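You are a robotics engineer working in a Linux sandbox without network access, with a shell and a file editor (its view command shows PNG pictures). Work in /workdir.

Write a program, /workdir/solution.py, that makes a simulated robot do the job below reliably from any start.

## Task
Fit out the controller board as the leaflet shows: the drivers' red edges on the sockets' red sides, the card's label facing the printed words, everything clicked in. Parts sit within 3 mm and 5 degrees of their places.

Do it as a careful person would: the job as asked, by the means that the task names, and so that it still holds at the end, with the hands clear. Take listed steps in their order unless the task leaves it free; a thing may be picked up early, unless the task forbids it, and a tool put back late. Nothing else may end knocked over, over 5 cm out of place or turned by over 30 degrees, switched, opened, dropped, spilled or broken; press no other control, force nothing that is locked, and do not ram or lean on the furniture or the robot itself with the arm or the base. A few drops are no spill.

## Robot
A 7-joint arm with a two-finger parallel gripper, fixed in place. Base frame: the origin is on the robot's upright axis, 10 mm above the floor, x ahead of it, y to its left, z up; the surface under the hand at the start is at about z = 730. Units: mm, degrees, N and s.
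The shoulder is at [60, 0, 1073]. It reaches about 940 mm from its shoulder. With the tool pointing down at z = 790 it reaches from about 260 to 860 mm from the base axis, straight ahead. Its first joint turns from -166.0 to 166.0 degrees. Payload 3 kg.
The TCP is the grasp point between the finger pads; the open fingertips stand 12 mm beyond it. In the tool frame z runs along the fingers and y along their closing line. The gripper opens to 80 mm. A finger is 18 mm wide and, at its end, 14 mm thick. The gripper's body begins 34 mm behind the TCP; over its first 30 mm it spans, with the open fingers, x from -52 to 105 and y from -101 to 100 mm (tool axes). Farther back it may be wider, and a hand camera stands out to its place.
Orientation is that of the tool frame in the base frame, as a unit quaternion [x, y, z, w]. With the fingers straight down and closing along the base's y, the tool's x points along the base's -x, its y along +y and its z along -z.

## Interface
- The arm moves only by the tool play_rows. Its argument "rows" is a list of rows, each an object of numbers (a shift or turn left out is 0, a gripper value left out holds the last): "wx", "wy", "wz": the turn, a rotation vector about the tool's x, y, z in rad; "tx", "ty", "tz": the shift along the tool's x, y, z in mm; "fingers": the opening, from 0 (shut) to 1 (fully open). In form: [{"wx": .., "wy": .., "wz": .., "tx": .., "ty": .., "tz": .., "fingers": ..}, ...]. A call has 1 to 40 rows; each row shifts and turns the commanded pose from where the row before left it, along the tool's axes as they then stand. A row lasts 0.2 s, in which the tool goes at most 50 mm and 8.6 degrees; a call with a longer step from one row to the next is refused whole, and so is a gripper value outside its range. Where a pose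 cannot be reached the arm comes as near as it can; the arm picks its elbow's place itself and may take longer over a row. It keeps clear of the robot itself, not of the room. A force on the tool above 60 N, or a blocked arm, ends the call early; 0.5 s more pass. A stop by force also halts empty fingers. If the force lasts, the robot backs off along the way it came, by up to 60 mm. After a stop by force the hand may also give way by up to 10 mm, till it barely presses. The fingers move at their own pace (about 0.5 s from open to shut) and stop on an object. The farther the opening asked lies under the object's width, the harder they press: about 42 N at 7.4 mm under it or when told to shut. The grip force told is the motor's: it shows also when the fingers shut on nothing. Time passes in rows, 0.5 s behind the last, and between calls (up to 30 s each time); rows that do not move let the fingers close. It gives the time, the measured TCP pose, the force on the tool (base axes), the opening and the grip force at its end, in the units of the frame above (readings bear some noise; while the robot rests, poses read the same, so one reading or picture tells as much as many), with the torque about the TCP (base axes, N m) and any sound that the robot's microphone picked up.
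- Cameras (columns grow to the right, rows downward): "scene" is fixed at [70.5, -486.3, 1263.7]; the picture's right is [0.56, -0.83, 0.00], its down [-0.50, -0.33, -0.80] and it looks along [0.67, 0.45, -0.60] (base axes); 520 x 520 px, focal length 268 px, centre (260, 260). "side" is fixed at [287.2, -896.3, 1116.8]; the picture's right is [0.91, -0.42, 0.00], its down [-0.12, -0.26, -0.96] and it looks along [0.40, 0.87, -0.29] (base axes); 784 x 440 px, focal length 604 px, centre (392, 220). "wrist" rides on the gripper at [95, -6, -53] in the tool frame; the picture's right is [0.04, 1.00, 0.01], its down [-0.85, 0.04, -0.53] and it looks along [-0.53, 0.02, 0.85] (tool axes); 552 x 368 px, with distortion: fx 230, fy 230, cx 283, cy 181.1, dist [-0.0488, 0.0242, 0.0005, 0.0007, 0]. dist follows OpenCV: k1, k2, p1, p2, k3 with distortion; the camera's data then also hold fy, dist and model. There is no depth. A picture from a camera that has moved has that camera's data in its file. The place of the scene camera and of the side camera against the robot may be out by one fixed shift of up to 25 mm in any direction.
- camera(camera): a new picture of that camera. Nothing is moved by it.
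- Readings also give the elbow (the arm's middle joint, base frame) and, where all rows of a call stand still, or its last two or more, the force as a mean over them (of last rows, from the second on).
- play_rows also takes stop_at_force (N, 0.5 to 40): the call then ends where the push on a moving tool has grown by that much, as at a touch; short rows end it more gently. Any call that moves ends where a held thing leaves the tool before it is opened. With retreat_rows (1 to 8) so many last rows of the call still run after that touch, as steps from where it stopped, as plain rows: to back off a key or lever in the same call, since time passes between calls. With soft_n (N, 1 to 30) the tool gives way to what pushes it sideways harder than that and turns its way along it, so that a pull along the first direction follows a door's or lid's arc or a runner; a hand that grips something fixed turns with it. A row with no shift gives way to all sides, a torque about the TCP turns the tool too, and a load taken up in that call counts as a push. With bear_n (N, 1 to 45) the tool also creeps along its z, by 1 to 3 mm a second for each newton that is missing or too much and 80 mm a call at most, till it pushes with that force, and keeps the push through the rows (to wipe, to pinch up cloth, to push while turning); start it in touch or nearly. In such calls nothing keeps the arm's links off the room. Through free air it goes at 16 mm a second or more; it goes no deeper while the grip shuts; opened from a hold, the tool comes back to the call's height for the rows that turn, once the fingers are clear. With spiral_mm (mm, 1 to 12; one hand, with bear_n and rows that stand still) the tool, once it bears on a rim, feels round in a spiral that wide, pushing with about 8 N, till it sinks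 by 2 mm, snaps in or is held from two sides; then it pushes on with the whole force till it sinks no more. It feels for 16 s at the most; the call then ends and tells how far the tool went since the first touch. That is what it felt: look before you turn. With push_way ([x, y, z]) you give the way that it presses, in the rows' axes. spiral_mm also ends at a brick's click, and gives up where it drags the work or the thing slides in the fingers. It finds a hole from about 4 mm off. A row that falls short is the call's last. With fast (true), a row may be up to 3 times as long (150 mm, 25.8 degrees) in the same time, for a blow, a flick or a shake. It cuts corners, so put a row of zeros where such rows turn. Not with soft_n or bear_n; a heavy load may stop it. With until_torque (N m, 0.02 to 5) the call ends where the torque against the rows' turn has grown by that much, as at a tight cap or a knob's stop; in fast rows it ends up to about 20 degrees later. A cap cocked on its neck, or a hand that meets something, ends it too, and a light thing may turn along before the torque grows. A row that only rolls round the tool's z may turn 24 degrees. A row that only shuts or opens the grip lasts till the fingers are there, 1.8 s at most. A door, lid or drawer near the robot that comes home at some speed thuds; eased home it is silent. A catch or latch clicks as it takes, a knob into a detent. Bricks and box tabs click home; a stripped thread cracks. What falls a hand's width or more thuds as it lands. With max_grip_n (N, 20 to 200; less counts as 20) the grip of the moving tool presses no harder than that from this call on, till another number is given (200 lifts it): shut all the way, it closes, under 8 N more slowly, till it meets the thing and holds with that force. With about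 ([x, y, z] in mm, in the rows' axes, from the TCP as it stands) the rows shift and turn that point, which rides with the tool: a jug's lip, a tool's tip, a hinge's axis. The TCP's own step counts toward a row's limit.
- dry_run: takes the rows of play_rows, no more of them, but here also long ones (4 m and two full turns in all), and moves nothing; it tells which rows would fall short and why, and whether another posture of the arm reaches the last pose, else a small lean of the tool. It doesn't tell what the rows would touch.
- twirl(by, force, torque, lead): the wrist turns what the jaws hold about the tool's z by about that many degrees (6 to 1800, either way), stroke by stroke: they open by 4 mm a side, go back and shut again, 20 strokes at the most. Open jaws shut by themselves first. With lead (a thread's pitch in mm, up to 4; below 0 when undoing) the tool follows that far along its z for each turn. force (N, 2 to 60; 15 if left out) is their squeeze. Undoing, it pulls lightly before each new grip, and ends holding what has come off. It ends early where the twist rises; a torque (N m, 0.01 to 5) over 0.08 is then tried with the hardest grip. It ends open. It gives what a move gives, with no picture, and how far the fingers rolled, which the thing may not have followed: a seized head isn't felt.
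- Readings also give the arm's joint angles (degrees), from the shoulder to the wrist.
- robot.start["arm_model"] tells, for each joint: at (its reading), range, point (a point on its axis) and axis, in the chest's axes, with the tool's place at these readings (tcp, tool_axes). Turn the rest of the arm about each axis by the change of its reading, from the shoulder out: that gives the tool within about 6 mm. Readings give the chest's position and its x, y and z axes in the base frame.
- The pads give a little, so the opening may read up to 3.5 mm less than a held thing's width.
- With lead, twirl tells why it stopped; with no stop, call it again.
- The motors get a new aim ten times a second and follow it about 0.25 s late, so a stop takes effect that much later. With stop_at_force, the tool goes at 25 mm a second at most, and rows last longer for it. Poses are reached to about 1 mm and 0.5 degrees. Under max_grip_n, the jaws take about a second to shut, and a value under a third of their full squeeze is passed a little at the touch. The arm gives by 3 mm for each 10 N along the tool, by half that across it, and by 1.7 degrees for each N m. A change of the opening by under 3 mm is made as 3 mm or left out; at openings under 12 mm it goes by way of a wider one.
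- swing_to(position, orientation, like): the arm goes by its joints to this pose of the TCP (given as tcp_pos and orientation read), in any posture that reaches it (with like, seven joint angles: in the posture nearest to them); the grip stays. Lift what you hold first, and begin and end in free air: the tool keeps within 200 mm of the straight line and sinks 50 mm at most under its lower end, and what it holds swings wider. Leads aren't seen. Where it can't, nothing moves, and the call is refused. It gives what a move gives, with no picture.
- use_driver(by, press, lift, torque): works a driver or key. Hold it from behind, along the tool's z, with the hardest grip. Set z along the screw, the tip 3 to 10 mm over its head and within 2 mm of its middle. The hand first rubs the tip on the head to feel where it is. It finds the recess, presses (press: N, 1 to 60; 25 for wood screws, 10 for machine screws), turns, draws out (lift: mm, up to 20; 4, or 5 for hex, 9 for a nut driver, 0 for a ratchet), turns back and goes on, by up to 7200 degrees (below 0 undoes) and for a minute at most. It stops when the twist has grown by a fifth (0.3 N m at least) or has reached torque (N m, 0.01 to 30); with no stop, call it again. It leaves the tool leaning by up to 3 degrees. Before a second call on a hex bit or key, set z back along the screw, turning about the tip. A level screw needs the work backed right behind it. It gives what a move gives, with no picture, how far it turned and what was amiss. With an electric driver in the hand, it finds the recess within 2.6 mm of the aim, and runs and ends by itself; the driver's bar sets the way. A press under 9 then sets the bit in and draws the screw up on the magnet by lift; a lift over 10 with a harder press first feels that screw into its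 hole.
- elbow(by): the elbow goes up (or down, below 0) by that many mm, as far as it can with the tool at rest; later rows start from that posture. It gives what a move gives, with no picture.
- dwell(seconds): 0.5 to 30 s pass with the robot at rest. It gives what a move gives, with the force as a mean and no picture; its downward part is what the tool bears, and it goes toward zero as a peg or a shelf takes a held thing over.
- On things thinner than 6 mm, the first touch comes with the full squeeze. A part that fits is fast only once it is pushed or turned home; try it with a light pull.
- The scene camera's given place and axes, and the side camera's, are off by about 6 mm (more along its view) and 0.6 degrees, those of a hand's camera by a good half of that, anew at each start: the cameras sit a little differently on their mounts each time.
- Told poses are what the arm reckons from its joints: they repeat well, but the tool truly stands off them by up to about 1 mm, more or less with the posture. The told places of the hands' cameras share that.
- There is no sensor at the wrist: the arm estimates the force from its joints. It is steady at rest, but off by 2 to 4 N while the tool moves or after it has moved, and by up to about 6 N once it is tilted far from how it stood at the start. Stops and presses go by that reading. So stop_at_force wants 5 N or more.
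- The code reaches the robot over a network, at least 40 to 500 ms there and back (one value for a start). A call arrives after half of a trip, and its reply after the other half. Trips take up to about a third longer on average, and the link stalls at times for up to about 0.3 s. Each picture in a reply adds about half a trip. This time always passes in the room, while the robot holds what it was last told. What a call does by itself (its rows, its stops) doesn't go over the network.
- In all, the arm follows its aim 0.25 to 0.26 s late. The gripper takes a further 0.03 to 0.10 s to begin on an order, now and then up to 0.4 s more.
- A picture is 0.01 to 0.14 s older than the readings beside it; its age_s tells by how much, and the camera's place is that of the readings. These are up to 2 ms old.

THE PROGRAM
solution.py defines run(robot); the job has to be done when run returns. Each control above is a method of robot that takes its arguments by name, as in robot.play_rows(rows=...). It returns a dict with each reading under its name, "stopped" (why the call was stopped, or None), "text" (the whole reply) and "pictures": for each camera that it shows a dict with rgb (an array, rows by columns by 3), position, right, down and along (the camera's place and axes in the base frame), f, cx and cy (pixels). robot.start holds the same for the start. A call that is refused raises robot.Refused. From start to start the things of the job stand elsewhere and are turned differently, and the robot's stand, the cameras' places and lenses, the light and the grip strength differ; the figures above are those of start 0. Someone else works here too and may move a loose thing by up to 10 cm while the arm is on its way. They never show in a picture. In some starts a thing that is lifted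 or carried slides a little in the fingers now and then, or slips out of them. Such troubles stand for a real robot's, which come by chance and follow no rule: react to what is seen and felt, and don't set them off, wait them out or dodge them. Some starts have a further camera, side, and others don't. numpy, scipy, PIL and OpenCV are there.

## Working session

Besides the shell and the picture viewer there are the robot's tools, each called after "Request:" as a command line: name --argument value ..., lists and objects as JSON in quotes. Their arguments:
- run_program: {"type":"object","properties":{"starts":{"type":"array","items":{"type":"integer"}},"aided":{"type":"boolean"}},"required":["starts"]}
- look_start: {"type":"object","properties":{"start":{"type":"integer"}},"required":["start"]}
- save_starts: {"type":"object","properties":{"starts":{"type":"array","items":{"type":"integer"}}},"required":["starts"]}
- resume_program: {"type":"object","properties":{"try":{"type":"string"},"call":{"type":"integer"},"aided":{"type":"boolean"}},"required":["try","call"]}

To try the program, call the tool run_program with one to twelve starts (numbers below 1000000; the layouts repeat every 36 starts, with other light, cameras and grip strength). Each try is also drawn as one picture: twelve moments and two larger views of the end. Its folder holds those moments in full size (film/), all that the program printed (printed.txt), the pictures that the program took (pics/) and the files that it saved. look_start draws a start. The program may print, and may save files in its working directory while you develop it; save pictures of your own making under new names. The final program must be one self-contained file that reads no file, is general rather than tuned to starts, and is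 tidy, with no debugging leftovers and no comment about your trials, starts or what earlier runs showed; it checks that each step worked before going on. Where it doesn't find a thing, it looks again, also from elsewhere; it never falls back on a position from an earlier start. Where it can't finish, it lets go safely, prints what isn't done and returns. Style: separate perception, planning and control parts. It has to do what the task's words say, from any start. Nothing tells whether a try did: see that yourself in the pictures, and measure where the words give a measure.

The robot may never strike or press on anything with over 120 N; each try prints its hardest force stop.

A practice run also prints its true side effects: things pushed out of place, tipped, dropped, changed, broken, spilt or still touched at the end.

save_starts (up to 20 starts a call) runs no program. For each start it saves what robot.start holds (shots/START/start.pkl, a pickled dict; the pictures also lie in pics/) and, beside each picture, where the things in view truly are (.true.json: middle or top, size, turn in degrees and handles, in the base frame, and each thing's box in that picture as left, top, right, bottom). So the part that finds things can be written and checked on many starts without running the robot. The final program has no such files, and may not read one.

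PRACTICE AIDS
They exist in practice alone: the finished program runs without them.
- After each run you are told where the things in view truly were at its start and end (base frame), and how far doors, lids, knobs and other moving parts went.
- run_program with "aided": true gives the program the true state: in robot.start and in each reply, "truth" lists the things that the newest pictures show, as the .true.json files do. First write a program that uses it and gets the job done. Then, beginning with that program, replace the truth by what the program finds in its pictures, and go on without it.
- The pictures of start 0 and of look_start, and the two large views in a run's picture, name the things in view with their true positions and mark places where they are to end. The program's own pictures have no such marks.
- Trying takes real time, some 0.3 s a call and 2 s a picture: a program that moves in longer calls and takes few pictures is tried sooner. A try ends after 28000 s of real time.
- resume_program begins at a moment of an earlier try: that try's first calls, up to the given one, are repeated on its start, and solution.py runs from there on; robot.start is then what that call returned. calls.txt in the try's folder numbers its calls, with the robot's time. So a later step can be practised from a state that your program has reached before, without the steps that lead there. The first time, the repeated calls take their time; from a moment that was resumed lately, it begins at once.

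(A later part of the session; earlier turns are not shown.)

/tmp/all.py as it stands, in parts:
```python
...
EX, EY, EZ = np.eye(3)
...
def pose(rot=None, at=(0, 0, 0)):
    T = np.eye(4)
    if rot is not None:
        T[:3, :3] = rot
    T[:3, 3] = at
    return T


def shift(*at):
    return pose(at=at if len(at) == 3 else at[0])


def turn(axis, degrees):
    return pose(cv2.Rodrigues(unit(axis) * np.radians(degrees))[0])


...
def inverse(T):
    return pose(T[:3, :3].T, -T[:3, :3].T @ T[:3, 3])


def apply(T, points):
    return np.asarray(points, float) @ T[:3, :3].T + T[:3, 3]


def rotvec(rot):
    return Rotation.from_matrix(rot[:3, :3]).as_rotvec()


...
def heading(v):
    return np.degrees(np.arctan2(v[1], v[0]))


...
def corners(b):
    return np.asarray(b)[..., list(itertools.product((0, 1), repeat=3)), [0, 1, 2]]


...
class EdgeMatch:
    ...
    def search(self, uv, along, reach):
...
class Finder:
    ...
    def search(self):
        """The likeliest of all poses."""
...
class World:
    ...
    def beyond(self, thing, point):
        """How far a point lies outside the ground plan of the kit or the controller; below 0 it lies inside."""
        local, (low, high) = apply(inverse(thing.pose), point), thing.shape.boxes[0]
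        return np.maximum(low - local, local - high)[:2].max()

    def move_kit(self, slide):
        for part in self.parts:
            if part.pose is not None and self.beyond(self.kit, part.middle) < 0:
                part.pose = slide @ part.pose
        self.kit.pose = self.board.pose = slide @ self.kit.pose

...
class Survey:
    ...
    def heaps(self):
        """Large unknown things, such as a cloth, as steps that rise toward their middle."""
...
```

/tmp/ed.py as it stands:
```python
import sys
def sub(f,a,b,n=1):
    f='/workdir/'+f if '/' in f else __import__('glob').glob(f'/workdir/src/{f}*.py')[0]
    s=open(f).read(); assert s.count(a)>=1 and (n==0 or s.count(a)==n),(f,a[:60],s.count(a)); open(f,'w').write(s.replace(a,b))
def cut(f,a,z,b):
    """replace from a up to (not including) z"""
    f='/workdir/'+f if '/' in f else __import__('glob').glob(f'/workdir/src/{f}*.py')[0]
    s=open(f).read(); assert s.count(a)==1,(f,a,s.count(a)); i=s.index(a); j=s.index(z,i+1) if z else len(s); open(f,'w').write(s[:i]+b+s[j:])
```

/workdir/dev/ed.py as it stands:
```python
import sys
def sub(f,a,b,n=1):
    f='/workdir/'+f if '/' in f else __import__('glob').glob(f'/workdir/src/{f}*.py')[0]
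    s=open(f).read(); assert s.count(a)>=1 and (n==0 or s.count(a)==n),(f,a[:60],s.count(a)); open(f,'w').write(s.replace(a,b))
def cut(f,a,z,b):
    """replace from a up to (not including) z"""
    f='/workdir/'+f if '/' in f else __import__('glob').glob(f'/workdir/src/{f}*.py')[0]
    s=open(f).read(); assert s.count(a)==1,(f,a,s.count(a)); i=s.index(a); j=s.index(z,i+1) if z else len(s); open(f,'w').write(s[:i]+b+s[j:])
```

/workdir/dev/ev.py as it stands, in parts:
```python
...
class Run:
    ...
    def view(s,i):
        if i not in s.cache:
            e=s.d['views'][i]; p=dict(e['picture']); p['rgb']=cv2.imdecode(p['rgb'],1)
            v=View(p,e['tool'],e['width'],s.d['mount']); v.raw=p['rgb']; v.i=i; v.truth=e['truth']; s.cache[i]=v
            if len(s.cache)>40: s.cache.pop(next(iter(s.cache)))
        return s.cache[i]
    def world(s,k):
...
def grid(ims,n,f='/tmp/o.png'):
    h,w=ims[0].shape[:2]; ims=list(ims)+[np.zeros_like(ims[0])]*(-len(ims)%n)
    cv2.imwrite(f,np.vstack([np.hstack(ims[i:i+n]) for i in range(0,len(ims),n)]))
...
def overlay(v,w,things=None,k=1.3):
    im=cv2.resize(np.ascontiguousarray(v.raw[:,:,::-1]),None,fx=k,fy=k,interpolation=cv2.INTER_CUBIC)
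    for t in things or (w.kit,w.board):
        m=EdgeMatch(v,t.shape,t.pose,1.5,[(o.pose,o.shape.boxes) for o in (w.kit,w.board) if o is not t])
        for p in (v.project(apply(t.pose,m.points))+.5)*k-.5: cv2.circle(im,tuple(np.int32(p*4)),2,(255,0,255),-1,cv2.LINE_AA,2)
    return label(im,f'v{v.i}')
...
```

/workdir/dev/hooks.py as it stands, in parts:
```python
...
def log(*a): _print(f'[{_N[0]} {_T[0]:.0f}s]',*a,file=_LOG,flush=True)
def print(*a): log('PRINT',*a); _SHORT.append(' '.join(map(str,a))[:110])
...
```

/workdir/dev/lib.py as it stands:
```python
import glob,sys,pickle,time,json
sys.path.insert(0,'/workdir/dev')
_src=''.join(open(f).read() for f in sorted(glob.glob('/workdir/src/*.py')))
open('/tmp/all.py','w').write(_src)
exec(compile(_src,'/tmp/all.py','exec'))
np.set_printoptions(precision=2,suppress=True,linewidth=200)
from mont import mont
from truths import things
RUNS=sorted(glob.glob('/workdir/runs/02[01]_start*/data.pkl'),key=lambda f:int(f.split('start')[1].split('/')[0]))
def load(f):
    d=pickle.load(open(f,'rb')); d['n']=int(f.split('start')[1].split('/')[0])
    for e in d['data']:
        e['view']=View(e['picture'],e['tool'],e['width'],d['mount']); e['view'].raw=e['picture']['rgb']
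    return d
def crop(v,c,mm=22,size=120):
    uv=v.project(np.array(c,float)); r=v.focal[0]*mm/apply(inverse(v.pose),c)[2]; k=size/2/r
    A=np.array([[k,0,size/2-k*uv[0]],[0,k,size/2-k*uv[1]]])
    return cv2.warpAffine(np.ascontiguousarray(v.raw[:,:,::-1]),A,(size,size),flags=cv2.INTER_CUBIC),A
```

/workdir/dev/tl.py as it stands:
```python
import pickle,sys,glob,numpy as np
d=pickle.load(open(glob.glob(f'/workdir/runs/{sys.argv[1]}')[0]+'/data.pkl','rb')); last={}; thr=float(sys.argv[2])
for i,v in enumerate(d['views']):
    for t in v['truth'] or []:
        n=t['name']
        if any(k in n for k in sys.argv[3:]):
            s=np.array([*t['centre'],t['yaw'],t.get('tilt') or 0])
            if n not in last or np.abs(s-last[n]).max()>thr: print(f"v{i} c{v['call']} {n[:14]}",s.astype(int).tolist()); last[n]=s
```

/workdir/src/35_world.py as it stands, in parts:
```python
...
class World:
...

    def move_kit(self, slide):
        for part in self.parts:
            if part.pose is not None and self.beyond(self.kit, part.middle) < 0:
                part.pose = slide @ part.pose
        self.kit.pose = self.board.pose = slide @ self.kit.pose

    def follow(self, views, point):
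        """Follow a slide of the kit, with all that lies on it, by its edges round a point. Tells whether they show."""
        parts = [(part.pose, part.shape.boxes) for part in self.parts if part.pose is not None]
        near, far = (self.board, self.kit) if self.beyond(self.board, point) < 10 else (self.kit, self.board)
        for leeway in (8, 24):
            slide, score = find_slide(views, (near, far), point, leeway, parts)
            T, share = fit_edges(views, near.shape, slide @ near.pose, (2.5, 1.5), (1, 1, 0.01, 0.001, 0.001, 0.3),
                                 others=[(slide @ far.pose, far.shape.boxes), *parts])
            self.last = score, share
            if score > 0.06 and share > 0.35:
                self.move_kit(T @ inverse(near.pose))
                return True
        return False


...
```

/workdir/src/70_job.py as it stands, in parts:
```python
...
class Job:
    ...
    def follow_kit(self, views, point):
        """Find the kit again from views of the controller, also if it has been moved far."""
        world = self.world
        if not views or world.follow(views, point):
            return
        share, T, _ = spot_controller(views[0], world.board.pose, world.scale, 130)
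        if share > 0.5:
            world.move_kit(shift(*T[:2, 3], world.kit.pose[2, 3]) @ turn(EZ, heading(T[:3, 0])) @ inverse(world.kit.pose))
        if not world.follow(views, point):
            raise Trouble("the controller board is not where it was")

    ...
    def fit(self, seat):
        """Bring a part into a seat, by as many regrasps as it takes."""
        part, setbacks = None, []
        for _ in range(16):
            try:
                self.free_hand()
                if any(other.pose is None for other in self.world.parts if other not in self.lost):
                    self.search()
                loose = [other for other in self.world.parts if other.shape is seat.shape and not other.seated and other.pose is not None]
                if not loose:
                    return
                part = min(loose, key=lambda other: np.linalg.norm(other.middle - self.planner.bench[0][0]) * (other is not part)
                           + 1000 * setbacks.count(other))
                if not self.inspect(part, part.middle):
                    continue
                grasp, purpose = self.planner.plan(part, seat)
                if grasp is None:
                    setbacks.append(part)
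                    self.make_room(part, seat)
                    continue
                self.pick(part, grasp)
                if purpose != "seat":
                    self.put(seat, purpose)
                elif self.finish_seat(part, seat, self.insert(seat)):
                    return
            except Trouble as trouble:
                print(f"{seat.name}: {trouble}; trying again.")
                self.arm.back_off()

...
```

```bash
cd /workdir/dev && python - <<'EOF'
from ed import *
sub('35','''    def move_kit(self, slide):
        for part in self.parts:
            if part.pose is not None and self.beyond(self.kit, part.middle) < 0:
                part.pose = slide @ part.pose
        self.kit.pose = self.board.pose = slide @ self.kit.pose
''','''    def move_kit(self, T):
        """Slide the kit over the table to the place and heading of T, with the parts on it."""
        T = shift(*T[:2, 3], self.kit.pose[2, 3]) @ turn(EZ, heading(T[:3, 0]))
        for part in self.parts:
            if part.pose is not None and self.beyond(self.kit, part.middle) < 0:
                part.pose = T @ inverse(self.kit.pose) @ part.pose
        self.kit.pose = self.board.pose = T
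''')
sub('35','self.move_kit(T @ inverse(near.pose))','self.move_kit(T)')
sub('70','world.move_kit(shift(*T[:2, 3], world.kit.pose[2, 3]) @ turn(EZ, heading(T[:3, 0])) @ inverse(world.kit.pose))','world.move_kit(T)')
EOF
cat > t2.py <<'EOF'
from ev import *
for n in (1,2,3,4,6,7,9,10,11,12):
    r=Run(f'025_start{n}')
    bad=[e for e in r.events if 'views' in e and abs(np.linalg.det(e['state']['kit'][:3,:3])-1)>1e-5]
    print(n,'corrupt from call',r.d['views'][bad[0]['views'][-1]]['call'] if bad else None)
EOF
./py t2.py; for s in 1 2 3 4 6 7 9 10 11 12; do echo == $s; grep -h "PRINT\|passed its limit" ../runs/025_start$s/log.txt | sed 's/the commanded pose.*//; s/(readings.*//; s/; trying again//' | cut -c1-120 | head -7; done
```

```text
1 corrupt from call 515
2 corrupt from call 513
3 corrupt from call 492
4 corrupt from call 609
6 corrupt from call 562
7 corrupt from call 564
9 corrupt from call 1148
10 corrupt from call 496
11 corrupt from call 538
12 corrupt from call 505
== 1
[570 1002s]     play_rows ['heard: snap', 'stopped in row 2: the force on the tool passed its limit at 78 N (the reading
[1217 2537s] PRINT the four-way plug: the fingers met something on the way down.
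[1227 2561s] PRINT the four-way plug: the fingers met something on the way down.
[1237 2585s] PRINT the four-way plug: the fingers met something on the way down.
[1263 2654s] PRINT the four-way plug: the fingers met something on the way down.
[1273 2678s] PRINT the four-way plug: the fingers met something on the way down.
== 2
[107 199s] PRINT driver 2: stopped in row 14: the held thing left the tool; 
[504 836s] PRINT the red fuse: stopped in row 5: the held thing left the tool; 
[754 1206s]     play_rows ['heard: snap', 'stopped in row 4: the force on the tool passed its limit at 66 N (the reading
[804 1303s] PRINT the yellow fuse: the controller board is not where it was.
[867 1457s] PRINT the yellow fuse: there is no way to look at a place.
[881 1518s] PRINT the yellow fuse: there is no way to look at a place.
[895 1578s] PRINT the yellow fuse: there is no way to look at a place.
== 3
[474 889s] PRINT driver 3: the fingers did not close on the part as planned.
[486 908s]     play_rows ['heard: pop', 'stopped in row 1: the force on the tool passed its limit at 60 N (the readings 
[487 908s] PRINT driver 3: the fingers did not close on the part as planned.
[500 929s] PRINT driver 3: the fingers did not close on the part as planned.
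[513 949s] PRINT driver 3: the fingers did not close on the part as planned.
[530 1008s] PRINT driver 3: the fingers did not close on the part as planned.
[547 1068s] PRINT driver 3: the fingers did not close on the part as planned.
== 4
[748 1308s] PRINT the card: there is no route for the hand.
[755 1323s]     play_rows ['stopped in row 3: the force on the tool passed its limit at 63 N (the readings are from afte
[813 1418s] PRINT the card: there is no route for the hand.
[816 1422s] PRINT the card: there is no route for the hand.
[819 1426s] PRINT the card: there is no route for the hand.
[822 1430s] PRINT the card: there is no route for the hand.
[825 1434s] PRINT the card: there is no route for the hand.
== 6
[776 1460s] PRINT the fan: the controller board is not where it was.
[779 1479s] PRINT the fan: there is no room to put the part down.
[784 1486s] PRINT the fan: there is no room to put the part down.
[787 1489s] PRINT the fan: there is no room to put the part down.
[790 1493s] PRINT the fan: there is no room to put the part down.
[793 1496s] PRINT the fan: there is no room to put the part down.
[796 1500s] PRINT the fan: there is no room to put the part down.
== 7
[457 798s] PRINT the red fuse: the part has slid in the fingers.
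[517 898s] PRINT the red fuse: the part has slid in the fingers.
[686 1182s] PRINT the yellow fuse: the part has slid in the fingers.
[746 1289s] PRINT the card: the controller board is not where it was.
[774 1347s] PRINT the card: the controller board is not where it was.
[796 1393s] PRINT the card: the controller board is not where it was.
[820 1441s] PRINT the card: the controller board is not where it was.
== 9
[109 218s] PRINT driver 2: there is no route for the hand.
[121 238s] PRINT driver 2: there is no way to look at a place.
[680 1092s] PRINT the red fuse: stopped in row 1: the held thing left the tool; 
[1219 1819s] PRINT the two-way plug: the part has slid in the fingers.
[1273 1898s] PRINT the four-way plug: there is no room to put the part down.
[1276 1902s] PRINT the four-way plug: there is no room to put the part down.
[1279 1906s] PRINT the four-way plug: there is no room to put the part down.
== 10
[451 853s] PRINT the red fuse: stopped in row 1: the held thing left the tool; 
== 11
[208 354s] PRINT driver 3: the held thing left the tool; 
[570 920s] PRINT the yellow fuse: stopped in row 5: the held thing left the tool; 
[964 1504s] PRINT the card: there is no route for the hand.
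[1180 1819s] PRINT the two-way plug: stopped in row 10: the held thing left the tool; 
== 12
[300 516s] PRINT driver 5: the fingers met something on the way down.
[462 780s]     play_rows ['heard: snap', 'stopped in row 4: the force on the tool passed its limit at 68 N (the readings
[569 941s]     play_rows ['heard: snap', 'stopped in row 4: the force on the tool passed its limit at 80 N (the readings
[934 1565s] PRINT the two-way plug: the fingers met something on the way down.
[950 1628s] PRINT the two-way plug: the fingers met something on the way down.
[966 1692s] PRINT the two-way plug: the fingers met something on the way down.
[982 1757s] PRINT the two-way plug: the fingers met something on the way down.
```

```bash
cd /workdir/dev && W=150 ./lg 025_start3 | grep -A75 -m1 "FIT driver 3" | grep -v "grip\|   off" | cut -d']' -f2- | head -62; echo; W=150 ./lg 025_start12 | grep -B7 -A3 "passed its limit" | cut -d']' -f2-
```

```text
 FIT driver 3
 follow [51, 52] True [1.6 0.1] -0.06 sc 0.06 sh 0.49
 search driver ev 48 v [51, 52] at [-308.9 36.4 2.3] tilt 180 m 1.23 c 0.24 p 0.61 e 0.59 rest T [1.1 0.8 0.4] tilt 180
 plan driver ev 49 lay tilt 8 yaw 87 m 1.00 bite 1.19 w 18.9 open 32.0 0.4s
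 creep -0.0 xy [0.1 0.2] tilt 8 F [0.2 0.8 1.1]
 hold driver ev 50 v [53] d [-0.5 0.1 0.3] rot -1.8 c 0.01 e 0.67 [0. 0. 0.] T [-0.1 1. 0.1] tilt 180 flip 0.00 0.11
 creep -0.2 xy [ 0.3 -0.4] tilt -50 F [-0.3 1.7 2. ]
 search driver ev 51 v [54, 55] at [ -38.7 -204.3 -2. ] tilt 104 m 1.85 c 0.70 p 0.77 e 0.67 rest T [ 0.2 -0.3 0.1] tilt 104
 plan driver ev 52 stand tilt -56 yaw 93 m 0.44 bite 0.53 w 18.9 open 32.0 0.4s
 creep -0.4 xy [-0.3 -0.2] tilt -56 F [ 1.9 0.6 -0.4]
 hold driver ev 53 v [56] d [ 0.6 -0. -0.4] rot -1.1 c 0.66 e 0.67 [ 1. -1. -5.] T [0.4 0.2 0.6] tilt 104 flip 0.21 0.14
 swing_to [] F [0.2, -0.6, -2.0] w 17.8 q [-19 10 -3 149 -96 42 -27]
 creep 0.6 xy [ 0.1 -0.3] tilt 32 F [0. 0.5 2.4]
 swing_to [] F [0.4, 0.5, -0.2] w 32.8 q [ -39 9 3 148 54 17 -104]
 swing_to [] F [0.4, 0.6, 0.9] w 32.8 q [-50 16 15 151 32 1 -54]
 swing_to [] F [-0.1, 0.8, -1.0] w 32.8 q [-41 15 0 152 3 4 -6]
 search driver ev 54 v [57, 58] at [ -37.2 -203.3 2.3] tilt 0 m 1.60 c 0.52 p 0.60 e 0.68 rest T [1.3 0.3 0.3] tilt 0
 plan driver ev 55 seat tilt -0 yaw -83 m 1.00 bite 1.00 w 13.0 open 24.0 0.0s
 creep -0.3 xy [ 0.9 -0.1] tilt -0 F [0.3 0.8 0.2]
 follow [59, 60] True [-1.3 -0.1] 0.01 sc 0.15 sh 0.72
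 hold driver ev 56 v [59, 60] d [-0.7 -0.1 0.9] rot 2.4 c 0.31 e 0.81 [0. 1. 0.] T [0. 1. 0.] tilt 0 flip 0.08 0.08
 touch r8 F [0.6, 0.4, 0.4] w 11.9 q [ -40 42 18 102 -21 37 -105]
 lower 6.2 xy [0.1 0.1] tilt -0 F [0.6 0.4 0.4]
 press 4.5 False h 5.2 F [-3.2 -0.4 7.1]
 press 21 False h 4.9 F [-4.3 1.6 23.8]
 play_rows ['heard: snap'] F [0.7, 1.3, -6.1] w 11.9 q [ -41 42 19 102 -20 38 -106]
 lower 3.3 xy [ 0.3 -0.5] tilt -0 F [0.6 0.1 4.2]
 press 4.5 False h 2.3 F [ 0.5 -1.3 9. ]
 press 21 False h 2.4 F [-3.2 -0.1 22.7]
 press 50 False h 1.5 F [-5.7 3.4 52.5]
 follow [61, 62] True [ 4.3 -4.9] 0.62 sc 0.08 sh 0.52
 refine driver ev 57 v [61, 62] at [-0.7 22. 23.1] tilt 2 m 1.59 c 0.38 p 0.69 e 0.65 free T [ 0.9 0.6 -0.9] tilt 1
 off [-0.6 -0.3 1.2] 2.3
 touch r11 F [0.4, 0.9, 1.0] w 0.0 q [ -40 42 18 101 -19 39 -107]
 lower 4.1 xy [0.5 0.2] tilt -0 F [0.4 0.9 1. ]
 press 48 False h 3.5 F [-6.1 3.4 49.5]
 follow [63, 64] True [ 3.1 -2.1] 0.02 sc 0.09 sh 0.53
 search driver ev 58 v [63, 64] at [ 0. 22.5 25.2] tilt 3 m 1.50 c 0.33 p 0.71 e 0.61 free T [ 0.7 -0.1 1.2] tilt 1
 follow [63, 64, 65, 66] True [ 0.5 -0. ] 0.32 sc 0.11 sh 0.50
 search driver ev 59 v [63, 64, 65, 66] at [-0.1 22. 24.9] tilt 3 m 1.48 c 0.35 p 0.69 e 0.57 free T [ 0.6 -0.1 0.9] tilt 1
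 plan driver ev 60 seat tilt -3 yaw 97 m 1.00 bite 1.00 w 13.0 open 24.0 0.0s
 creep -0.3 xy [ 0.1 -0.1] tilt -3 F [0.2 0. 2.1]
 board score 0.042
 play_rows ['heard: pop'] F [0.1, 0.0, -0.2] w 12.1 q [ -38 42 15 101 -22 37 -105]
 board score 0.050
 follow [69, 70] True [-0.2 0.1] -0.04 sc 0.10 sh 0.48
 hold driver ev 61 v [69, 70] d [-0.6 -0. 0.8] rot 0.9 c 0.31 e 0.76 [0. 0. 0.] T [0.1 0.1 0.7] tilt 2 flip 0.07 0.11
 touch r8 F [0.6, 2.1, 1.2] w 12.1 q [ -39 43 17 100 -19 38 -108]
 lower 5.3 xy [-0.1 -0.2] tilt -0 F [0.6 2.1 1.2]
 press 4.5 False h 4.1 F [-0.5 1.7 4.8]
 play_rows ['heard: snap'] F [-2.3, 3.1, 14.4] w 11.9 q [ -39 44 17 99 -19 38 -108]
 press 21 True h 2.6 F [-2.7 2.3 14.6]
 follow [71, 72] True [ 1.9 -0.7] 0.02 sc 0.10 sh 0.55
 refine driver ev 62 v [71, 72] at [ 0.2 22.1 24.7] tilt 3 m 1.68 c 0.42 p 0.74 e 0.68 free T [0.5 0. 0.8] tilt 1
 off [ 0.4 -0.2 2.9] 3.5
 touch r12 F [0.2, 0.6, 1.0] w 0.0 q [ -39 43 17 99 -18 40 -109]
 lower 4.0 xy [-0.3 0.2] tilt 0 F [0.2 0.6 1. ]
 press 48 False h 3.7 F [-3.5 2.4 48.1]
 follow [73, 74] True [-2. 0.2] -0.11 sc 0.09 sh 0.54
 search driver ev 63 v [73, 74] at [-0.1 22.3 24.6] tilt 3 m 1.54 c 0.35 p 0.73 e 0.62 free T [0.7 0.5 0.7] tilt 1
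 follow [73, 74, 75, 76] True [ 0.5 -0. ] 0.30 sc 0.11 sh 0.47
 search driver ev 64 v [73, 74, 75, 76] at [-0.6 22.5 22.5] tilt 0 m 1.50 c 0.33 p 0.68 e 0.52 rest T [ 1.3 1. -1.4] tilt 1

 grip 3.9
 follow [83, 84] True [ 0.7 -0.2] 0.14 sc 0.25 sh 0.87
 hold fuser ev 71 v [83, 84] d [-0.4 0. -0.1] rot 0.2 c 0.29 e 0.90 [0. 0. 0.] T [ 1.1 -0.4 0.8] tilt 1 
 touch r7 F [0.0, 1.3, 3.4] w 3.9 q [ 37 34 -4 114 5 31 -105]
 lower 8.0 xy [ 0.4 -0.3] tilt 0 F [0. 1.3 3.4]
 press 4.5 False h 6.5 F [-0.9 -1.1 4.6]
 press 21 False h 4.7 F [-4.1 -3.4 23.5]
 play_rows ['heard: snap', 'stopped in row 4: the force on the tool passed its limit at 68 N (the readings are from after the stop); the com
 press 50 True h -0.1 F [-2.6 -1.4 1.8]
 follow [85, 86] True [0.2 0.4] -0.09 sc 0.25 sh 0.88
 refine fuser ev 72 v [85, 86] at [-67.7 -27.8 21.6] tilt 0 m 1.96 c 0.94 p 0.00 e 0.80 free T [ 1.5 -0.7 0.9] tilt 0
--
 grip 3.9
 follow [96, 97] True [ 0.4 -0.1] 0.04 sc 0.23 sh 0.87
 hold fusey ev 81 v [96, 97] d [-0.2 -0. -0.2] rot 0.3 c 0.29 e 0.85 [0. 0. 0.] T [ 1.6 -1. 0.6] tilt 1 
 touch r6 F [-0.3, 0.9, 5.8] w 3.9 q [ 35 34 -4 113 4 31 -106]
 lower 9.7 xy [-0.1 -0.5] tilt -0 F [-0.3 0.9 5.8]
 press 4.5 False h 7.1 F [-2.9 0.7 8.5]
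 press 21 False h 6.3 F [-4.4 -1.7 21.8]
 play_rows ['heard: snap', 'stopped in row 4: the force on the tool passed its limit at 80 N (the readings are from after the stop); the com
 press 50 True h 1.6 F [-1.2 0.9 2.4]
 follow [98, 99] True [-0.2 0.8] 0.10 sc 0.21 sh 0.87
 refine fusey ev 82 v [98, 99] at [-35.8 -28.2 22.1] tilt 1 m 1.93 c 0.95 p 0.00 e 0.77 free T [ 1.1 -1.1 1.4] tilt 1
```

```bash
cd /workdir/dev && cat > ins.py <<'EOF'
import re,sys,glob
for f in sorted(glob.glob(f'/workdir/runs/{sys.argv[1]}/log.txt')):
    out=[];kind=None;cur=None
    for l in open(f):
        m=re.search(r'hold (\w+)',l)
        if m: kind=m[1][0]+(m[1][-1] if m[1][-1] in '24' else 'u' if m[1][1]=='u' else ''); cur=None
        m=re.search(r'press ([\d.]+) (\w+) h ([-\d.]+) F \[\s*(\S+)\s+(\S+)\s+([-\d.]+)',l)
        if m:
            if cur is None: cur=[kind+':']; out.append(cur)
            if m[1]=='4.5' and m[2]=='False': continue
            cur.append(('TOP' if m[1]=='48' else '')+f"{m[3]}/{float(m[6]):.0f}"+('*' if m[2]=='True' else ''))
    print(f.split('/')[-2],' '.join(c[0]+','.join(c[1:]) for c in out))
EOF
python ins.py '02[35]_*'
```

```text
023_start1 d:1.1/22,0.1/26* d:0.1/16* d:-0.2/15* d:0.8/22,0.0/24* d:-0.0/20* fu:4.4/22,-0.2/2* c:-0.4/5* p2:-0.1/9* p4:0.2/8* f:1.6/23,0.3/36*
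023_start2 d:0.5/2* d:0.2/5* d:0.1/5* d:-0.1/6* d:5.1/9* p2:5.0/-10* p4:4.6/7* p4:10.9/24,10.8/22,10.7/22,3.0/25,1.9/51 f:9.2/22,9.5/23,8.3/24,8.8/24,8.9/24,8.9/22,8.3/22,8.7/22,7.9/24,8.2/24,8.1/22 f:2.2/22,1.6/50 f:-0.2/21,-0.5/52 f:-2.0/22,-2.1/37,TOP-2.1/1 f:-1.9/21,-1.9/51,TOP-2.3/0 f:-0.8/23,-0.8/50,TOP-2.2/-1 f:-1.3/21,-1.4/52,TOP-2.3/-1 f:-0.9/24,-1.3/51,TOP-2.2/0 f:-0.9/22,-1.0/52,TOP-2.5/5 f:-1.1/21,-1.1/50,TOP-2.3/2 f:-1.0/22,-1.2/53,TOP-2.2/2 f:-0.9/21,-1.2/53,TOP-2.4/0 f:0.5/22,-0.0/51,TOP-2.3/4
023_start3 d:-0.1/10* d:-0.2/8* d:0.0/16* d:0.1/10* d:-0.1/6* c:5.2/22,-0.4/26* c:4.2/22,3.7/52 c:2.1/23,1.7/50 c:4.4/24,3.6/50 c:6.6/23,3.7/51 c:6.6/24,3.5/53 c:2.6/25,2.2/52 c:0.2/23,-0.1/52 c:4.0/21,3.3/54 c:4.6/22,4.3/51 c:4.5/22,4.4/51 c:5.1/22,4.9/54 c:6.9/22,6.4/53 p2:-0.3/18* p4:-0.2/15* f:1.6/21,0.2/37*
023_start4 
023_start5 d:-0.0/4* d:-0.1/0* d:0.0/6* d:0.3/2* d:0.1/4* fu:0.6/4* fu:0.5/5* c:0.6/4* p2:-0.2/8* p4:5.9/23,6.5/22,3.2/21,-0.7/22* f:0.6/22*
023_start6 
023_start7 d:0.1/8* d:0.2/10* d:-0.2/14* d:0.1/9* fu:0.8/4* fu:1.0/5* c:0.7/4* p2:-0.1/6* p4:3.6/22,-0.6/22* f:-0.3/15*
023_start8 d:1.1/25,0.1/42* d:1.2/23,0.1/37* d:1.1/24,0.1/35* d:1.0/25,-0.1/34* d:1.2/25,0.1/42* fu:-0.3/10* fu:-0.1/11* c:0.0/12* p2:-0.4/10* p4:-0.1/13* f:1.3/25,0.3/36*
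025_start1 d:0.7/24,-0.3/26* d:-0.2/16* d:-0.2/15* d:0.8/22,0.0/27* d:0.4/17* fu:5.2/25,-0.4/25* fu:4.0/23,-0.8/4*
025_start10 d:0.0/10* d:-0.3/14* d:-0.1/7* d:-0.1/9* d:0.1/12* fu:2.7/23,-1.1/29*
025_start11 d:-0.0/20* d:1.2/22,0.1/26* d:0.1/20* d:0.8/23,-0.2/27* d:0.3/18* fu:-0.0/15*
025_start12 d:0.3/18* d:0.3/20* d:0.4/13* d:0.3/17* d:0.1/22* fu:4.7/24,-0.1/2* fu:6.3/22,1.6/2*
025_start2 d:-0.0/6* d:0.3/7* d:-0.2/5* d:0.3/7* d:5.5/24,5.5/22,5.3/24,5.2/22,5.4/22,5.5/23,4.1/21,3.9/24,2.1/51 d:0.3/11* fu:6.2/22,6.4/23,3.4/22,0.1/26* fu:6.3/22,3.6/23,-0.2/1*,TOP-1.3/48
025_start3 d:0.5/9* d:0.4/10* d:4.9/24,2.4/23,1.5/52,TOP3.5/50 d:2.6/15*,TOP3.7/48 d:1.2/11*,TOP3.7/50
025_start4 d:2.9/23,-1.7/17* d:-0.7/22,-1.9/29* d:-0.6/25,-2.2/38* d:-0.7/23,-2.1/38* d:-0.0/21,-1.0/27* fu:0.5/8* fu:0.4/5*
025_start6 d:-0.0/8* d:0.2/1* d:0.3/14* d:-0.3/12* d:-0.0/11* fu:0.1/11* fu:-0.2/8* c:0.1/2* p2:5.6/21,-1.7/22*
025_start7 d:-0.2/5* d:0.1/8* d:0.0/10* d:0.2/12* d:-0.2/6* fu:-0.5/7* fu:-0.2/5*
025_start9 d:0.1/11* d:-0.0/17* d:0.2/3* d:0.1/15* d:5.7/23,5.6/23,-0.0/16* c:0.1/6* p2:0.1/4*
```

```bash
cd /workdir/dev && W=165 ./lg 025_start9 | grep -A42 -m1 "FIT the red" | grep -v "   off\|swing" | cut -d']' -f2- | head -34; echo; W=165 ./lg 025_start9 | grep -B7 -A7 -m1 "no route" | cut -d']' -f2-;  echo; W=165 ./lg 025_start10 | grep -B7 -m1 "PRINT" | cut -d']' -f2-; echo; W=165 ./lg 025_start7 | grep -B7 -m1 "PRINT" | cut -d']' -f2-
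```

```text
 FIT the red fuse
 follow [89, 90] True [-1.9 0.3] 0.09 sc 0.14 sh 0.49
 search fuser ev 97 v [89, 90] at [200.6 -89.3 -1.9] tilt 113 m 1.99 c 0.89 p 0.77 e 0.72 free T [-0. -0.4 2.3] tilt 117
 follow [89, 90, 91, 92] True [0.9 0.3] -0.05 sc 0.14 sh 0.52
 search fuser ev 98 v [89, 90, 91, 92] at [200.9 -89.5 -2.4] tilt 115 m 1.81 c 0.84 p 0.75 e 0.60 free T [ 0.7 -0.5 1.8] tilt 117
 plan fuser ev 99 lay tilt -8 yaw 7 m 0.74 bite 0.74 w 18.5 open 31.5 0.5s
 creep 0.1 xy [0.4 0.7] tilt -8 F [-0.9 -0.8 1.2]
 grip 17.4
 hold fuser ev 100 v [93] d [-0.8 -0. 0.4] rot -1.3 c 0.52 e 0.82 [0. 0. 0.] T [0.7 0. 2.5] tilt 117 
 creep 1.0 xy [ 0.3 -0.2] tilt -35 F [-0.8 -1.8 1.3]
 search fuser ev 101 v [94, 95] at [ -39.7 -200.9 -6.4] tilt 88 m 1.87 c 0.78 p 0.67 e 0.65 rest T [-0.5 1.1 2.8] tilt 88
 plan fuser ev 102 lay tilt -0 yaw 91 m 0.72 bite 0.67 w 18.5 open 31.5 0.5s
 creep 1.0 xy [0.3 0.1] tilt -0 F [0.5 0.4 3.6]
 grip 17.4
 hold fuser ev 103 v [96] d [ 2.8 -0.3 -0.1] rot 3.0 c 0.56 e 0.55 [3. 0. 5.] T [-0.6 0.8 3. ] tilt 88 
 creep 0.6 xy [0.4 0.2] tilt 0 F [ 0.3 -1.3 0.9]
 search fuser ev 104 v [97, 98] at [ -38.4 -198.3 -6.3] tilt 88 m 1.89 c 0.79 p 0.75 e 0.63 rest T [ 0.1 -0.9 2.9] tilt 88
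 plan fuser ev 105 lay tilt -0 yaw 98 m 0.73 bite 0.68 w 18.5 open 31.5 0.6s
 creep 1.1 xy [-0.1 -0.4] tilt -0 F [-2.9 -0.6 3.2]
 grip 17.2
 hold fuser ev 106 v [99] d [-0.3 0.1 0.5] rot -0.6 c 0.56 e 0.69 [0. 1. 0.] T [-0.3 -1. 2.5] tilt 88 
 creep 0.6 xy [ 0.4 -0. ] tilt 0 F [-0.9 -1.1 0.2]
 search fuser ev 107 v [100, 101] at [ -40.3 -198.8 -6.4] tilt 88 m 1.94 c 0.78 p 0.74 e 0.69 rest T [ 0.4 -1. 2.8] tilt 88
 plan fuser ev 108 lay tilt -0 yaw 95 m 0.71 bite 0.66 w 18.5 open 31.5 0.8s
 creep 1.0 xy [-0. 0.3] tilt -0 F [-1.3 -1.1 5.1]
 grip 17.2
 hold fuser ev 109 v [102] d [ 0.6 -0. -0.4] rot -0.0 c 0.56 e 0.70 [1. 0. 0.] T [ 0.1 -1. 2.2] tilt 88 
 creep 0.8 xy [0.5 0.8] tilt 0 F [-0.1 0.4 1.1]
 search fuser ev 110 v [103, 104] at [ -41.8 -198.6 -6.5] tilt 88 m 1.90 c 0.78 p 0.76 e 0.64 rest T [ 0.5 -0.6 2.7] tilt 88
 plan fuser ev 111 lay tilt -0 yaw 97 m 0.71 bite 0.65 w 18.5 open 31.5 0.6s
 creep 1.0 xy [0.1 0.1] tilt -0 F [-1.2 -0.5 3.3]
 grip 17.4
 hold fuser ev 112 v [105] d [ 1.5 0.4 -0.4] rot -0.1 c 0.56 e 0.64 [2. 0. 0.] T [ 0.4 -0.4 2.3] tilt 88 
 creep 0.2 xy [-0.2 -0.1] tilt 0 F [-1. -0.8 0.1]

 FIT driver 2
 follow [28, 29] True [ 0.7 -0.2] 0.09 sc 0.15 sh 0.72
 search driver ev 43 v [28, 29] at [-162.6 35.4 6.7] tilt 104 m 1.45 c 0.47 p 0.64 e 0.56 rest T [ 0.4 -0.7 1.9] tilt 104
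 plan driver ev 44 lay tilt 37 yaw 178 m -0.47 bite 0.09 w 22.4 open 35.4 0.4s
 creep 0.9 xy [ 0.4 -0.1] tilt 37 F [-0.5 0.1 -0.2]
 grip 21.0
 hold driver ev 45 v [30] d [2.9 0.1 0.3] rot 4.3 c 0.18 e 0.58 [2. 0. 5.] T [ 1. -3.1 1.7] tilt 97 flip 0.06 0.06
 PRINT driver 2: there is no route for the hand; trying again.
 hold driver ev 46 v [31] d [ 8.8 0. 13.6] rot -15.5 c 0.16 e 0.35 [ 9. 14. -15.] T [ 2.4 -2.3 -0.1] tilt 97 flip -0.01 -0.00
 swing_to [] F [-1.4, 0.1, 1.5] w 21.0 q [ 33 17 12 133 83 7 -114]
 creep -0.3 xy [-0.5 0.4] tilt 26 F [-0.7 -2. 1.5]
 PRINT driver 2: there is no way to look at a place; trying again.
 swing_to [] F [0.2, 0.9, -0.7] w 35.9 q [ 43 12 -9 148 -71 7 99]
 search driver ev 47 v [32, 33] at [ -60.1 -186.9 0.5] tilt 104 m 0.99 c 0.31 p 0.40 e 0.38 rest T [-3.2 -6.9 4.7] tilt 104
 search driver ev 48 v [33, 32] at [ -66.6 -184.3 -1.6] tilt 104 m 1.65 c 0.68 p 0.60 e 0.57 rest T [-1.3 -0.2 2.6] tilt 104

 search fuser ev 65 v [82, 83] at [ -1.3 -159.6 -7.1] tilt 88 m 2.07 c 0.79 p 0.65 e 0.85 rest T [ 0.1 -0.1 -0.8] tilt 88
 plan fuser ev 66 stand tilt -52 yaw 93 m 0.01 bite 0.10 w 18.5 open 31.5 0.2s
 creep 0.2 xy [-0.1 0.4] tilt -52 F [ 0.8 -3.7 -1.1]
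 grip 17.3
 follow [84, 85] True [-0. -0.3] 0.07 sc 0.15 sh 0.69
 hold fuser ev 67 v [84, 85] d [0.5 0.2 0.2] rot 0.7 c 0.65 e 0.86 [-1. 1. 0.] T [ 0.6 0. -0.8] tilt 36 
 play_rows ['stopped in row 1: the held thing left the tool; the commanded pose is now the measured one'] F [3.1, -4.1, -0.7] w 0.0 q [ -40 49 24 94 -30 77
 PRINT the red fuse: stopped in row 1: the held thing left the tool; the commanded pose is now the measured one; trying again.

 follow [80, 81] True [-0.2 0.1] 0.06 sc 0.17 sh 0.76
 search fuser ev 67 v [80, 81] at [142.4 -38.8 10. ] tilt 0 m 1.91 c 0.87 p 0.00 e 0.73 rest T [ 0.3 0.9 -1. ] tilt 0
 plan fuser ev 68 seat tilt -0 yaw 135 m 1.00 bite 1.00 w 4.8 open 15.8 0.0s
 creep 0.2 xy [ 0.3 -0. ] tilt -0 F [-0.1 1.5 2.1]
 grip 4.0
 follow [82, 83] True [-0.5 1.2] 0.06 sc 0.22 sh 0.88
 hold fuser ev 69 v [82, 83] d [ 2.2 -0.1 -1.8] rot 9.8 c 0.14 e 0.42 [ 2. -2. 10.] T [-0.1 1. -1.1] tilt 0 
 PRINT the red fuse: the part has slid in the fingers; trying again.
```

```bash
cd /workdir/dev && N=30 ./py why.py 025_start9 105 | grep -v "reach False" | head -12; cat > t2.py <<'EOF'
from ev import *
for f in sorted(glob.glob('/workdir/runs/02[35]_*')):
    r=Run(f.split('/')[-1]); w=r.world(0); t={x['name']:x for x in r.view(0).truth}; k=t['controller kit board']
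    print(f[-11:],'scale %.3f true %.3f'%(w.scale,k['size'][0]/598),'table %.1f'%(w.table-k['foot_top_z'][0]),'xy',(w.board.pose[:2,3]-t['controller board']['centre'][:2]).round(1),'mount',r.d['mount'][:3,3].round(1),np.degrees(rotvec(r.d['mount'])).round(2))
r=Run('025_start9'); w=r.world(105)
print([(p.kind,apply(inverse(w.kit.pose),p.middle).round().tolist()) for p in w.parts if p.pose is not None and not p.seated]); print(w.heaps.shape.corners.min(0),w.heaps.shape.corners.max(0))
ims=[overlay(r.view(i),w,k=1.4) for i in (3,89)]; grid(ims,2)
EOF
./py t2.py
```

```text
ev 105 fuse at [ -38.36 -198.28   -6.34] r 484.0167720267293 resting True bench [([-40.0, -200.0], 96), ([-40.0, -200.0], 126), ([0.0, -200.0], 96)] 70
1398 grasps 34 may stand
tilt -48 yaw 98 bite 0.19 reach True True | lift 17.7 11 sg 1 | lift -0.2 00 sg 1 | lift 17.8 11 sg 1 | lift -0.2 00 sg 1
tilt -52 yaw 98 bite 0.19 reach True True | lift 10.0 11 sg 1 | lift -1.8 00 sg 1 | lift 10.1 11 sg 1 | lift -1.8 00 sg 1
tilt -48 yaw 98 bite 0.18 reach True True | lift 19.7 11 sg 1 | lift 1.8 00 sg 1 | lift 19.8 11 sg 1 | lift 1.8 00 sg 1
tilt -52 yaw 98 bite 0.18 reach True True | lift 12.0 11 sg 1 | lift 0.2 00 sg 1 | lift 12.1 11 sg 1 | lift 0.2 00 sg 1
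tilt -52 yaw 98 bite 0.18 reach True True | lift 8.0 11 sg 1 | lift -3.8 00 sg 1 | lift 8.1 11 sg 1 | lift -3.8 00 sg 1
tilt -48 yaw 98 bite 0.16 reach True True | lift 15.7 11 sg 1 | lift -2.2 00 sg 1 | lift 15.8 11 sg 1 | lift -2.2 00 sg 1
tilt -48 yaw 98 bite 0.16 reach True True | lift 21.7 11 sg 1 | lift 3.8 00 sg 1 | lift 21.8 11 sg 1 | lift 3.8 00 sg 1
tilt -52 yaw 98 bite 0.15 reach True True | lift 14.0 11 sg 1 | lift 2.2 00 sg 1 | lift 14.1 11 sg 1 | lift 2.2 00 sg 1
tilt -48 yaw 98 bite 0.19 reach True True | lift 17.7 11 sg 1 | lift -0.2 00 sg 1 | lift 17.8 11 sg 1 | lift -0.2 00 sg 1
tilt -52 yaw 98 bite 0.19 reach True True | lift 10.0 11 sg 1 | lift -1.8 00 sg 1 | lift 10.1 11 sg 1 | lift -1.8 00 sg 1
/023_start1 scale 0.960 true 0.965 table -0.1 xy [-0.2  0.1] mount [ 0.7 -0.1 -2.7] [-0.05  0.01  0.25]
/023_start2 scale 0.951 true 0.953 table 0.9 xy [ 1.  -0.2] mount [-4.9  1.2  1.2] [-0.15  0.4  -0.12]
/023_start3 scale 0.925 true 0.936 table 0.5 xy [ 1.  -0.2] mount [ 2.2 -1.4  4.9] [-0.16  0.38 -0.5 ]
/023_start4 scale 0.958 true 0.958 table -0.3 xy [ 0.3 -1.1] mount [ 1.5 -0.4 -6.9] [-0.34  0.39 -0.19]
/023_start5 scale 0.923 true 0.928 table 0.5 xy [ 0.3 -0.5] mount [-2.7 -3.5 -6.1] [-0.12 -0.03  0.17]
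/023_start6 scale 0.981 true 0.982 table 1.5 xy [ 0.5 -0.4] mount [ 0.  -1.6  2.1] [-0.06  0.04 -0.53]
/023_start7 scale 0.951 true 0.958 table 0.6 xy [-0.2  0.7] mount [-1.8  1.3 -2.5] [ 0.02  0.04 -0.07]
/023_start8 scale 0.953 true 0.958 table 0.4 xy [-0.2 -0.6] mount [-1.7 -0.2 -1.7] [-0.1  -0.2  -0.14]
/025_start1 scale 0.958 true 0.965 table -0.1 xy [-0.2  0.1] mount [ 0.6 -0.1 -2.4] [-0.04  0.06  0.23]
025_start10 scale 0.972 true 0.980 table -0.4 xy [-0.6 -0.5] mount [ 0.4  1.4 -2.6] [-0.05  0.21 -0.1 ]
025_start11 scale 0.930 true 0.935 table -0.1 xy [ 0.1 -0.7] mount [-0.7  0.8 -4.4] [-0.5  -0.03 -0.08]
025_start12 scale 0.992 true 0.995 table 0.3 xy [ 0.9 -1.2] mount [ 2.9 -1.9 -0.1] [-0.21 -0.13  0.11]
/025_start2 scale 0.951 true 0.953 table 1.2 xy [ 1.  -0.2] mount [-4.9  1.3  0.9] [-0.15  0.39 -0.12]
/025_start3 scale 0.930 true 0.936 table 0.7 xy [ 1.1 -0. ] mount [ 2.4 -1.3  3.8] [-0.22  0.31 -0.35]
/025_start4 scale 0.957 true 0.958 table -0.3 xy [ 0.3 -1.1] mount [ 1.5 -0.6 -6.7] [-0.38  0.39 -0.24]
/025_start6 scale 0.979 true 0.982 table 1.4 xy [ 0.6 -0.4] mount [ 0.2 -1.6  2.5] [-0.03 -0.02 -0.51]
/025_start7 scale 0.951 true 0.958 table 0.4 xy [-0.3  0.6] mount [-1.7  1.2 -2.5] [-0.01  0.02 -0.03]
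/025_start9 scale 0.974 true 0.977 table 2.4 xy [0.1 0.2] mount [-2.  -2.6  0.4] [-0.17 -0.46 -0.15]
[('fuse', [-38.0, -198.0, -6.0]), ('fuse', [-55.0, -97.0, -6.0]), ('card', [264.0, -66.0, 16.0]), ('plug', [169.0, 83.0, 7.0]), ('plug', [219.0, 77.0, 7.0]), ('fan', [-194.0, 83.0, 17.0])]
[-598.  -22.   -9.] [-374.  182.   81.]
```

View /tmp/o.png

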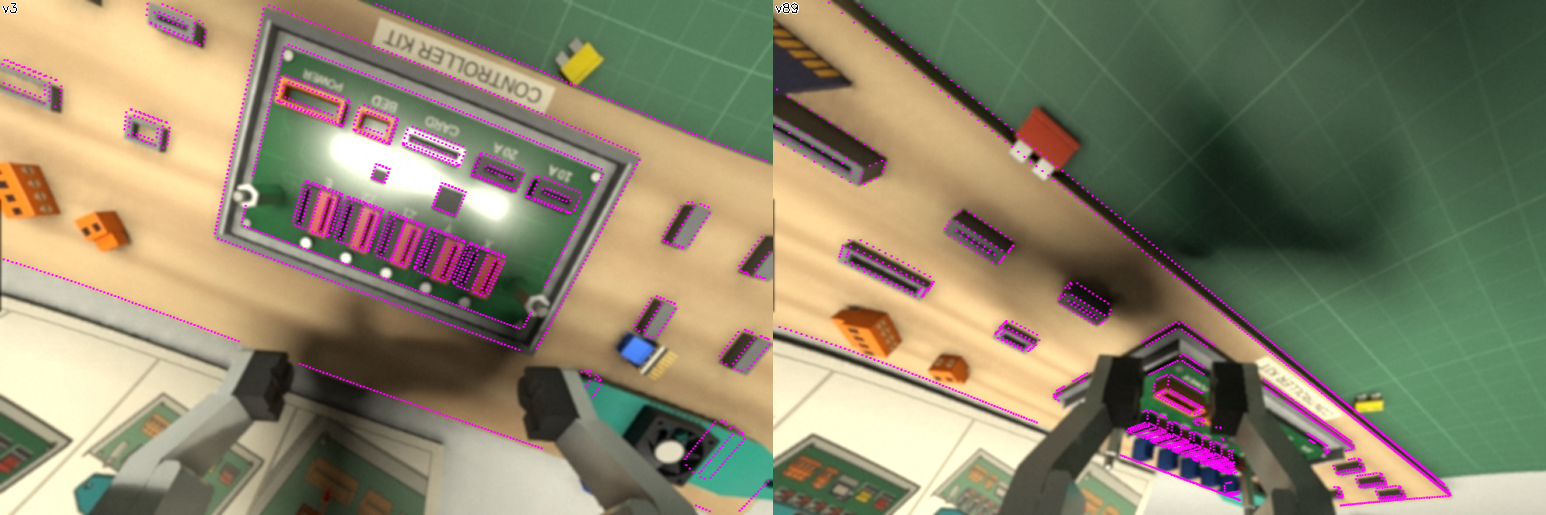

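```bash
cd /workdir/dev && W=150 ./lg 025_start2 | grep -A22 -m1 "left the tool" | grep -v "   off\|swing" | cut -d']' -f2- ; ./py tl.py 025_start2 1.5 "controller b" | head -12;  W=150 ./lg 025_start2 | grep -B12 -m1 "press 21 False h 5.5" | cut -c1-130; W=150 ./lg 025_start9 | grep -B12 -m1 "press 21 False h 5.7" | cut -c1-130
```

```text
 play_rows ['stopped in row 14: the held thing left the tool; the commanded pose is now the measured one'] F [1.4, -1.3, 0.0] w 0.0 q [ 19 1
 PRINT driver 2: stopped in row 14: the held thing left the tool; the commanded pose is now the measured one; trying again.
 search driver ev 24 v [28, 29] at [ -61. -157.8 4.9] tilt 89 m 0.53 c 0.00 p 0.20 e 0.49 free T [-4.2 -4.1 5.7] tilt 104
 search driver ev 25 v [28, 29] at [ -58.4 -151.8 0.4] tilt 104 m 1.61 c 0.39 p 0.64 e 0.79 rest T [ 1.7 -1.1 1.1] tilt 104
 search driver ev 26 v [28, 29, 30, 31] at [ -58.5 -152. 0.3] tilt 104 m 1.42 c 0.39 p 0.58 e 0.63 rest T [ 1.5 -1.2 1.1] tilt 104
 search driver ev 27 v [32, 33] at [ -59.6 -152.4 0.5] tilt 104 m 1.57 c 0.47 p 0.55 e 0.73 rest T [ 0.4 -0.9 1.2] tilt 104
 plan driver ev 28 stand tilt -56 yaw 136 m 0.59 bite 0.77 w 14.5 open 27.7 0.4s
 creep 0.2 xy [-0.1 -0.2] tilt -56 F [-0.6 -0.1 0.3]
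 grip 13.4
 hold driver ev 29 v [34] d [-0.7 -0.6 -1.2] rot -4.1 c 0.46 e 0.68 [ 0. -2. -5.] T [ 0.3 -0.8 1.6] tilt 104 flip 0.01 0.02
 creep -0.7 xy [-0.6 0.4] tilt 33 F [ 0.7 0.2 -0.5]
 search driver ev 30 v [35, 36] at [ -39.6 -201.3 2.4] tilt 0 m 1.61 c 0.52 p 0.52 e 0.73 rest T [ 1. -1. 1.2] tilt 0
 plan driver ev 31 seat tilt -0 yaw 59 m 1.00 bite 1.00 w 13.3 open 24.3 0.1s
 creep 0.3 xy [ 0.2 -0.1] tilt -0 F [0.8 0.8 0. ]
 grip 12.1
 follow [37, 38] True [0.4 0.7] -0.09 sc 0.20 sh 0.83
 hold driver ev 32 v [37, 38] d [-0.1 -0.2 0.4] rot 0.5 c 0.32 e 0.99 [-1. 1. 0.] T [ 1.4 -0.8 1.8] tilt 0 flip 0.08 0.18
 lower 1.9 xy [-0.1 0.1] tilt 0 F [-0.8 -0.7 4.6]
 play_rows ['heard: snap'] F [-1.8, -1.9, 7.0] w 12.1 q [ 40 41 -2 101 2 36 -102]
 press 4.5 True h 0.3 F [-2.5 -1.6 6.6]
 follow [39, 40] True [ 0. -0.1] 0.06 sc 0.22 sh 0.87
 refine driver ev 33 v [39, 40] at [-23.1 22.8 22.8] tilt 2 m 1.70 c 0.38 p 0.76 e 0.73 free T [ 0.9 -1.3 1.6] tilt 0
 off [-0.4 -0. 0.4] 1.9
v0 c2 controller boa [579, 374, 775, -40, 0]
v66 c425 controller boa [592, 381, 775, -40, 0]
v95 c574 controller boa [594, 382, 775, -40, 0]
v109 c759 controller boa [597, 385, 775, -40, 0]
v116 c799 controller boa [597, 384, 780, -40, 5]
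v117 c802 controller boa [573, 464, 804, -38, 20]
v118 c804 controller boa [513, 389, 804, -38, 20]
v119 c807 controller boa [487, 389, 776, -46, 7]
[285 494s] FIT driver 5
[289 501s] follow [62, 63] True [-0. 0.3] -0.07 sc 0.19 sh 0.90
[289 501s] search driver ev 51 v [62, 63] at [-123. 140. 2.3] tilt 0 m 1.80 c 0.61 p 0.61 e 0.78 rest T [ 1.6 -0.8 1.1] tilt 0
[289 501s] plan driver ev 52 seat tilt 0 yaw 14 m 1.00 bite 1.00 w 13.3 open 24.3 0.0s
[295 514s] creep 0.5 xy [-0.7 -0.1] tilt 0 F [ 0.8 -1. -0.6]
[296 516s] grip 12.1
[301 523s] follow [64, 65] True [-0.7 0.7] -0.00 sc 0.20 sh 0.81
[301 523s] hold driver ev 53 v [64, 65] d [ 1.1 -0.1 -0.2] rot 0.7 c 0.46 e 0.61 [1. 0. 0.] T [ 1.2 -1.9 1.5] tilt 0 flip 0.23 0.1
[303 527s] swing_to [] F [0.1, -0.3, -1.7] w 12.1 q [ 26 33 0 103 0 43 65]
[309 535s] touch r8 F [-1.1, 0.1, 0.1] w 12.1 q [32 43 0 96 0 40 72]
[309 535s] lower 6.6 xy [ 0.3 -0. ] tilt -0 F [-1.1 0.1 0.1]
[311 538s] press 4.5 False h 5.3 F [-0.7 0.4 7.3]
[316 546s] press 21 False h 5.5 F [-2.3 -2.6 23.7]
[437 744s] hold driver ev 92 v [82] d [ 2.1 0.2 -0.1] rot -3.3 c 0.34 e 0.68 [1. 1. 0.] T [0.1 0.3 2.1] tilt 104 flip 0.02 -0.06
[440 753s] creep 0.4 xy [-0.7 -0.2] tilt -56 F [ 0.1 -1.4 -1. ]
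[446 763s] search driver ev 93 v [83, 84] at [ -42.9 -203.7 2.3] tilt 0 m 1.59 c 0.52 p 0.63 e 0.65 rest T [-0.6 0.4 2.4] tilt 0
[446 763s] plan driver ev 94 seat tilt 0 yaw 95 m 1.00 bite 1.00 w 13.6 open 24.6 0.0s
[451 774s] creep 0.1 xy [-0.1 0.6] tilt 0 F [-0.2 -1. 2.2]
[452 774s] grip 12.6
[455 784s] swing_to [] F [-1.0, -0.2, -0.1] w 12.6 q [ 19 17 -1 129 0 32 102]
[459 788s] follow [85, 86] True [-2.1 0.8] 0.07 sc 0.15 sh 0.65
[459 788s] hold driver ev 95 v [85, 86] d [0.1 0.1 0.9] rot 3.4 c 0.40 e 0.57 [0. 1. 5.] T [ 0.2 -0.9 2.4] tilt 0 flip 0.14 0.09
[465 796s] touch r7 F [1.0, -0.5, 1.2] w 12.6 q [ 23 33 0 115 1 31 106]
[465 796s] lower 6.8 xy [-0.4 0.6] tilt -0 F [ 1. -0.5 1.2]
[467 799s] press 4.5 False h 5.8 F [ 0.4 -1.9 6.5]
[472 807s] press 21 False h 5.7 F [-4.9 -2.9 22.9]
```

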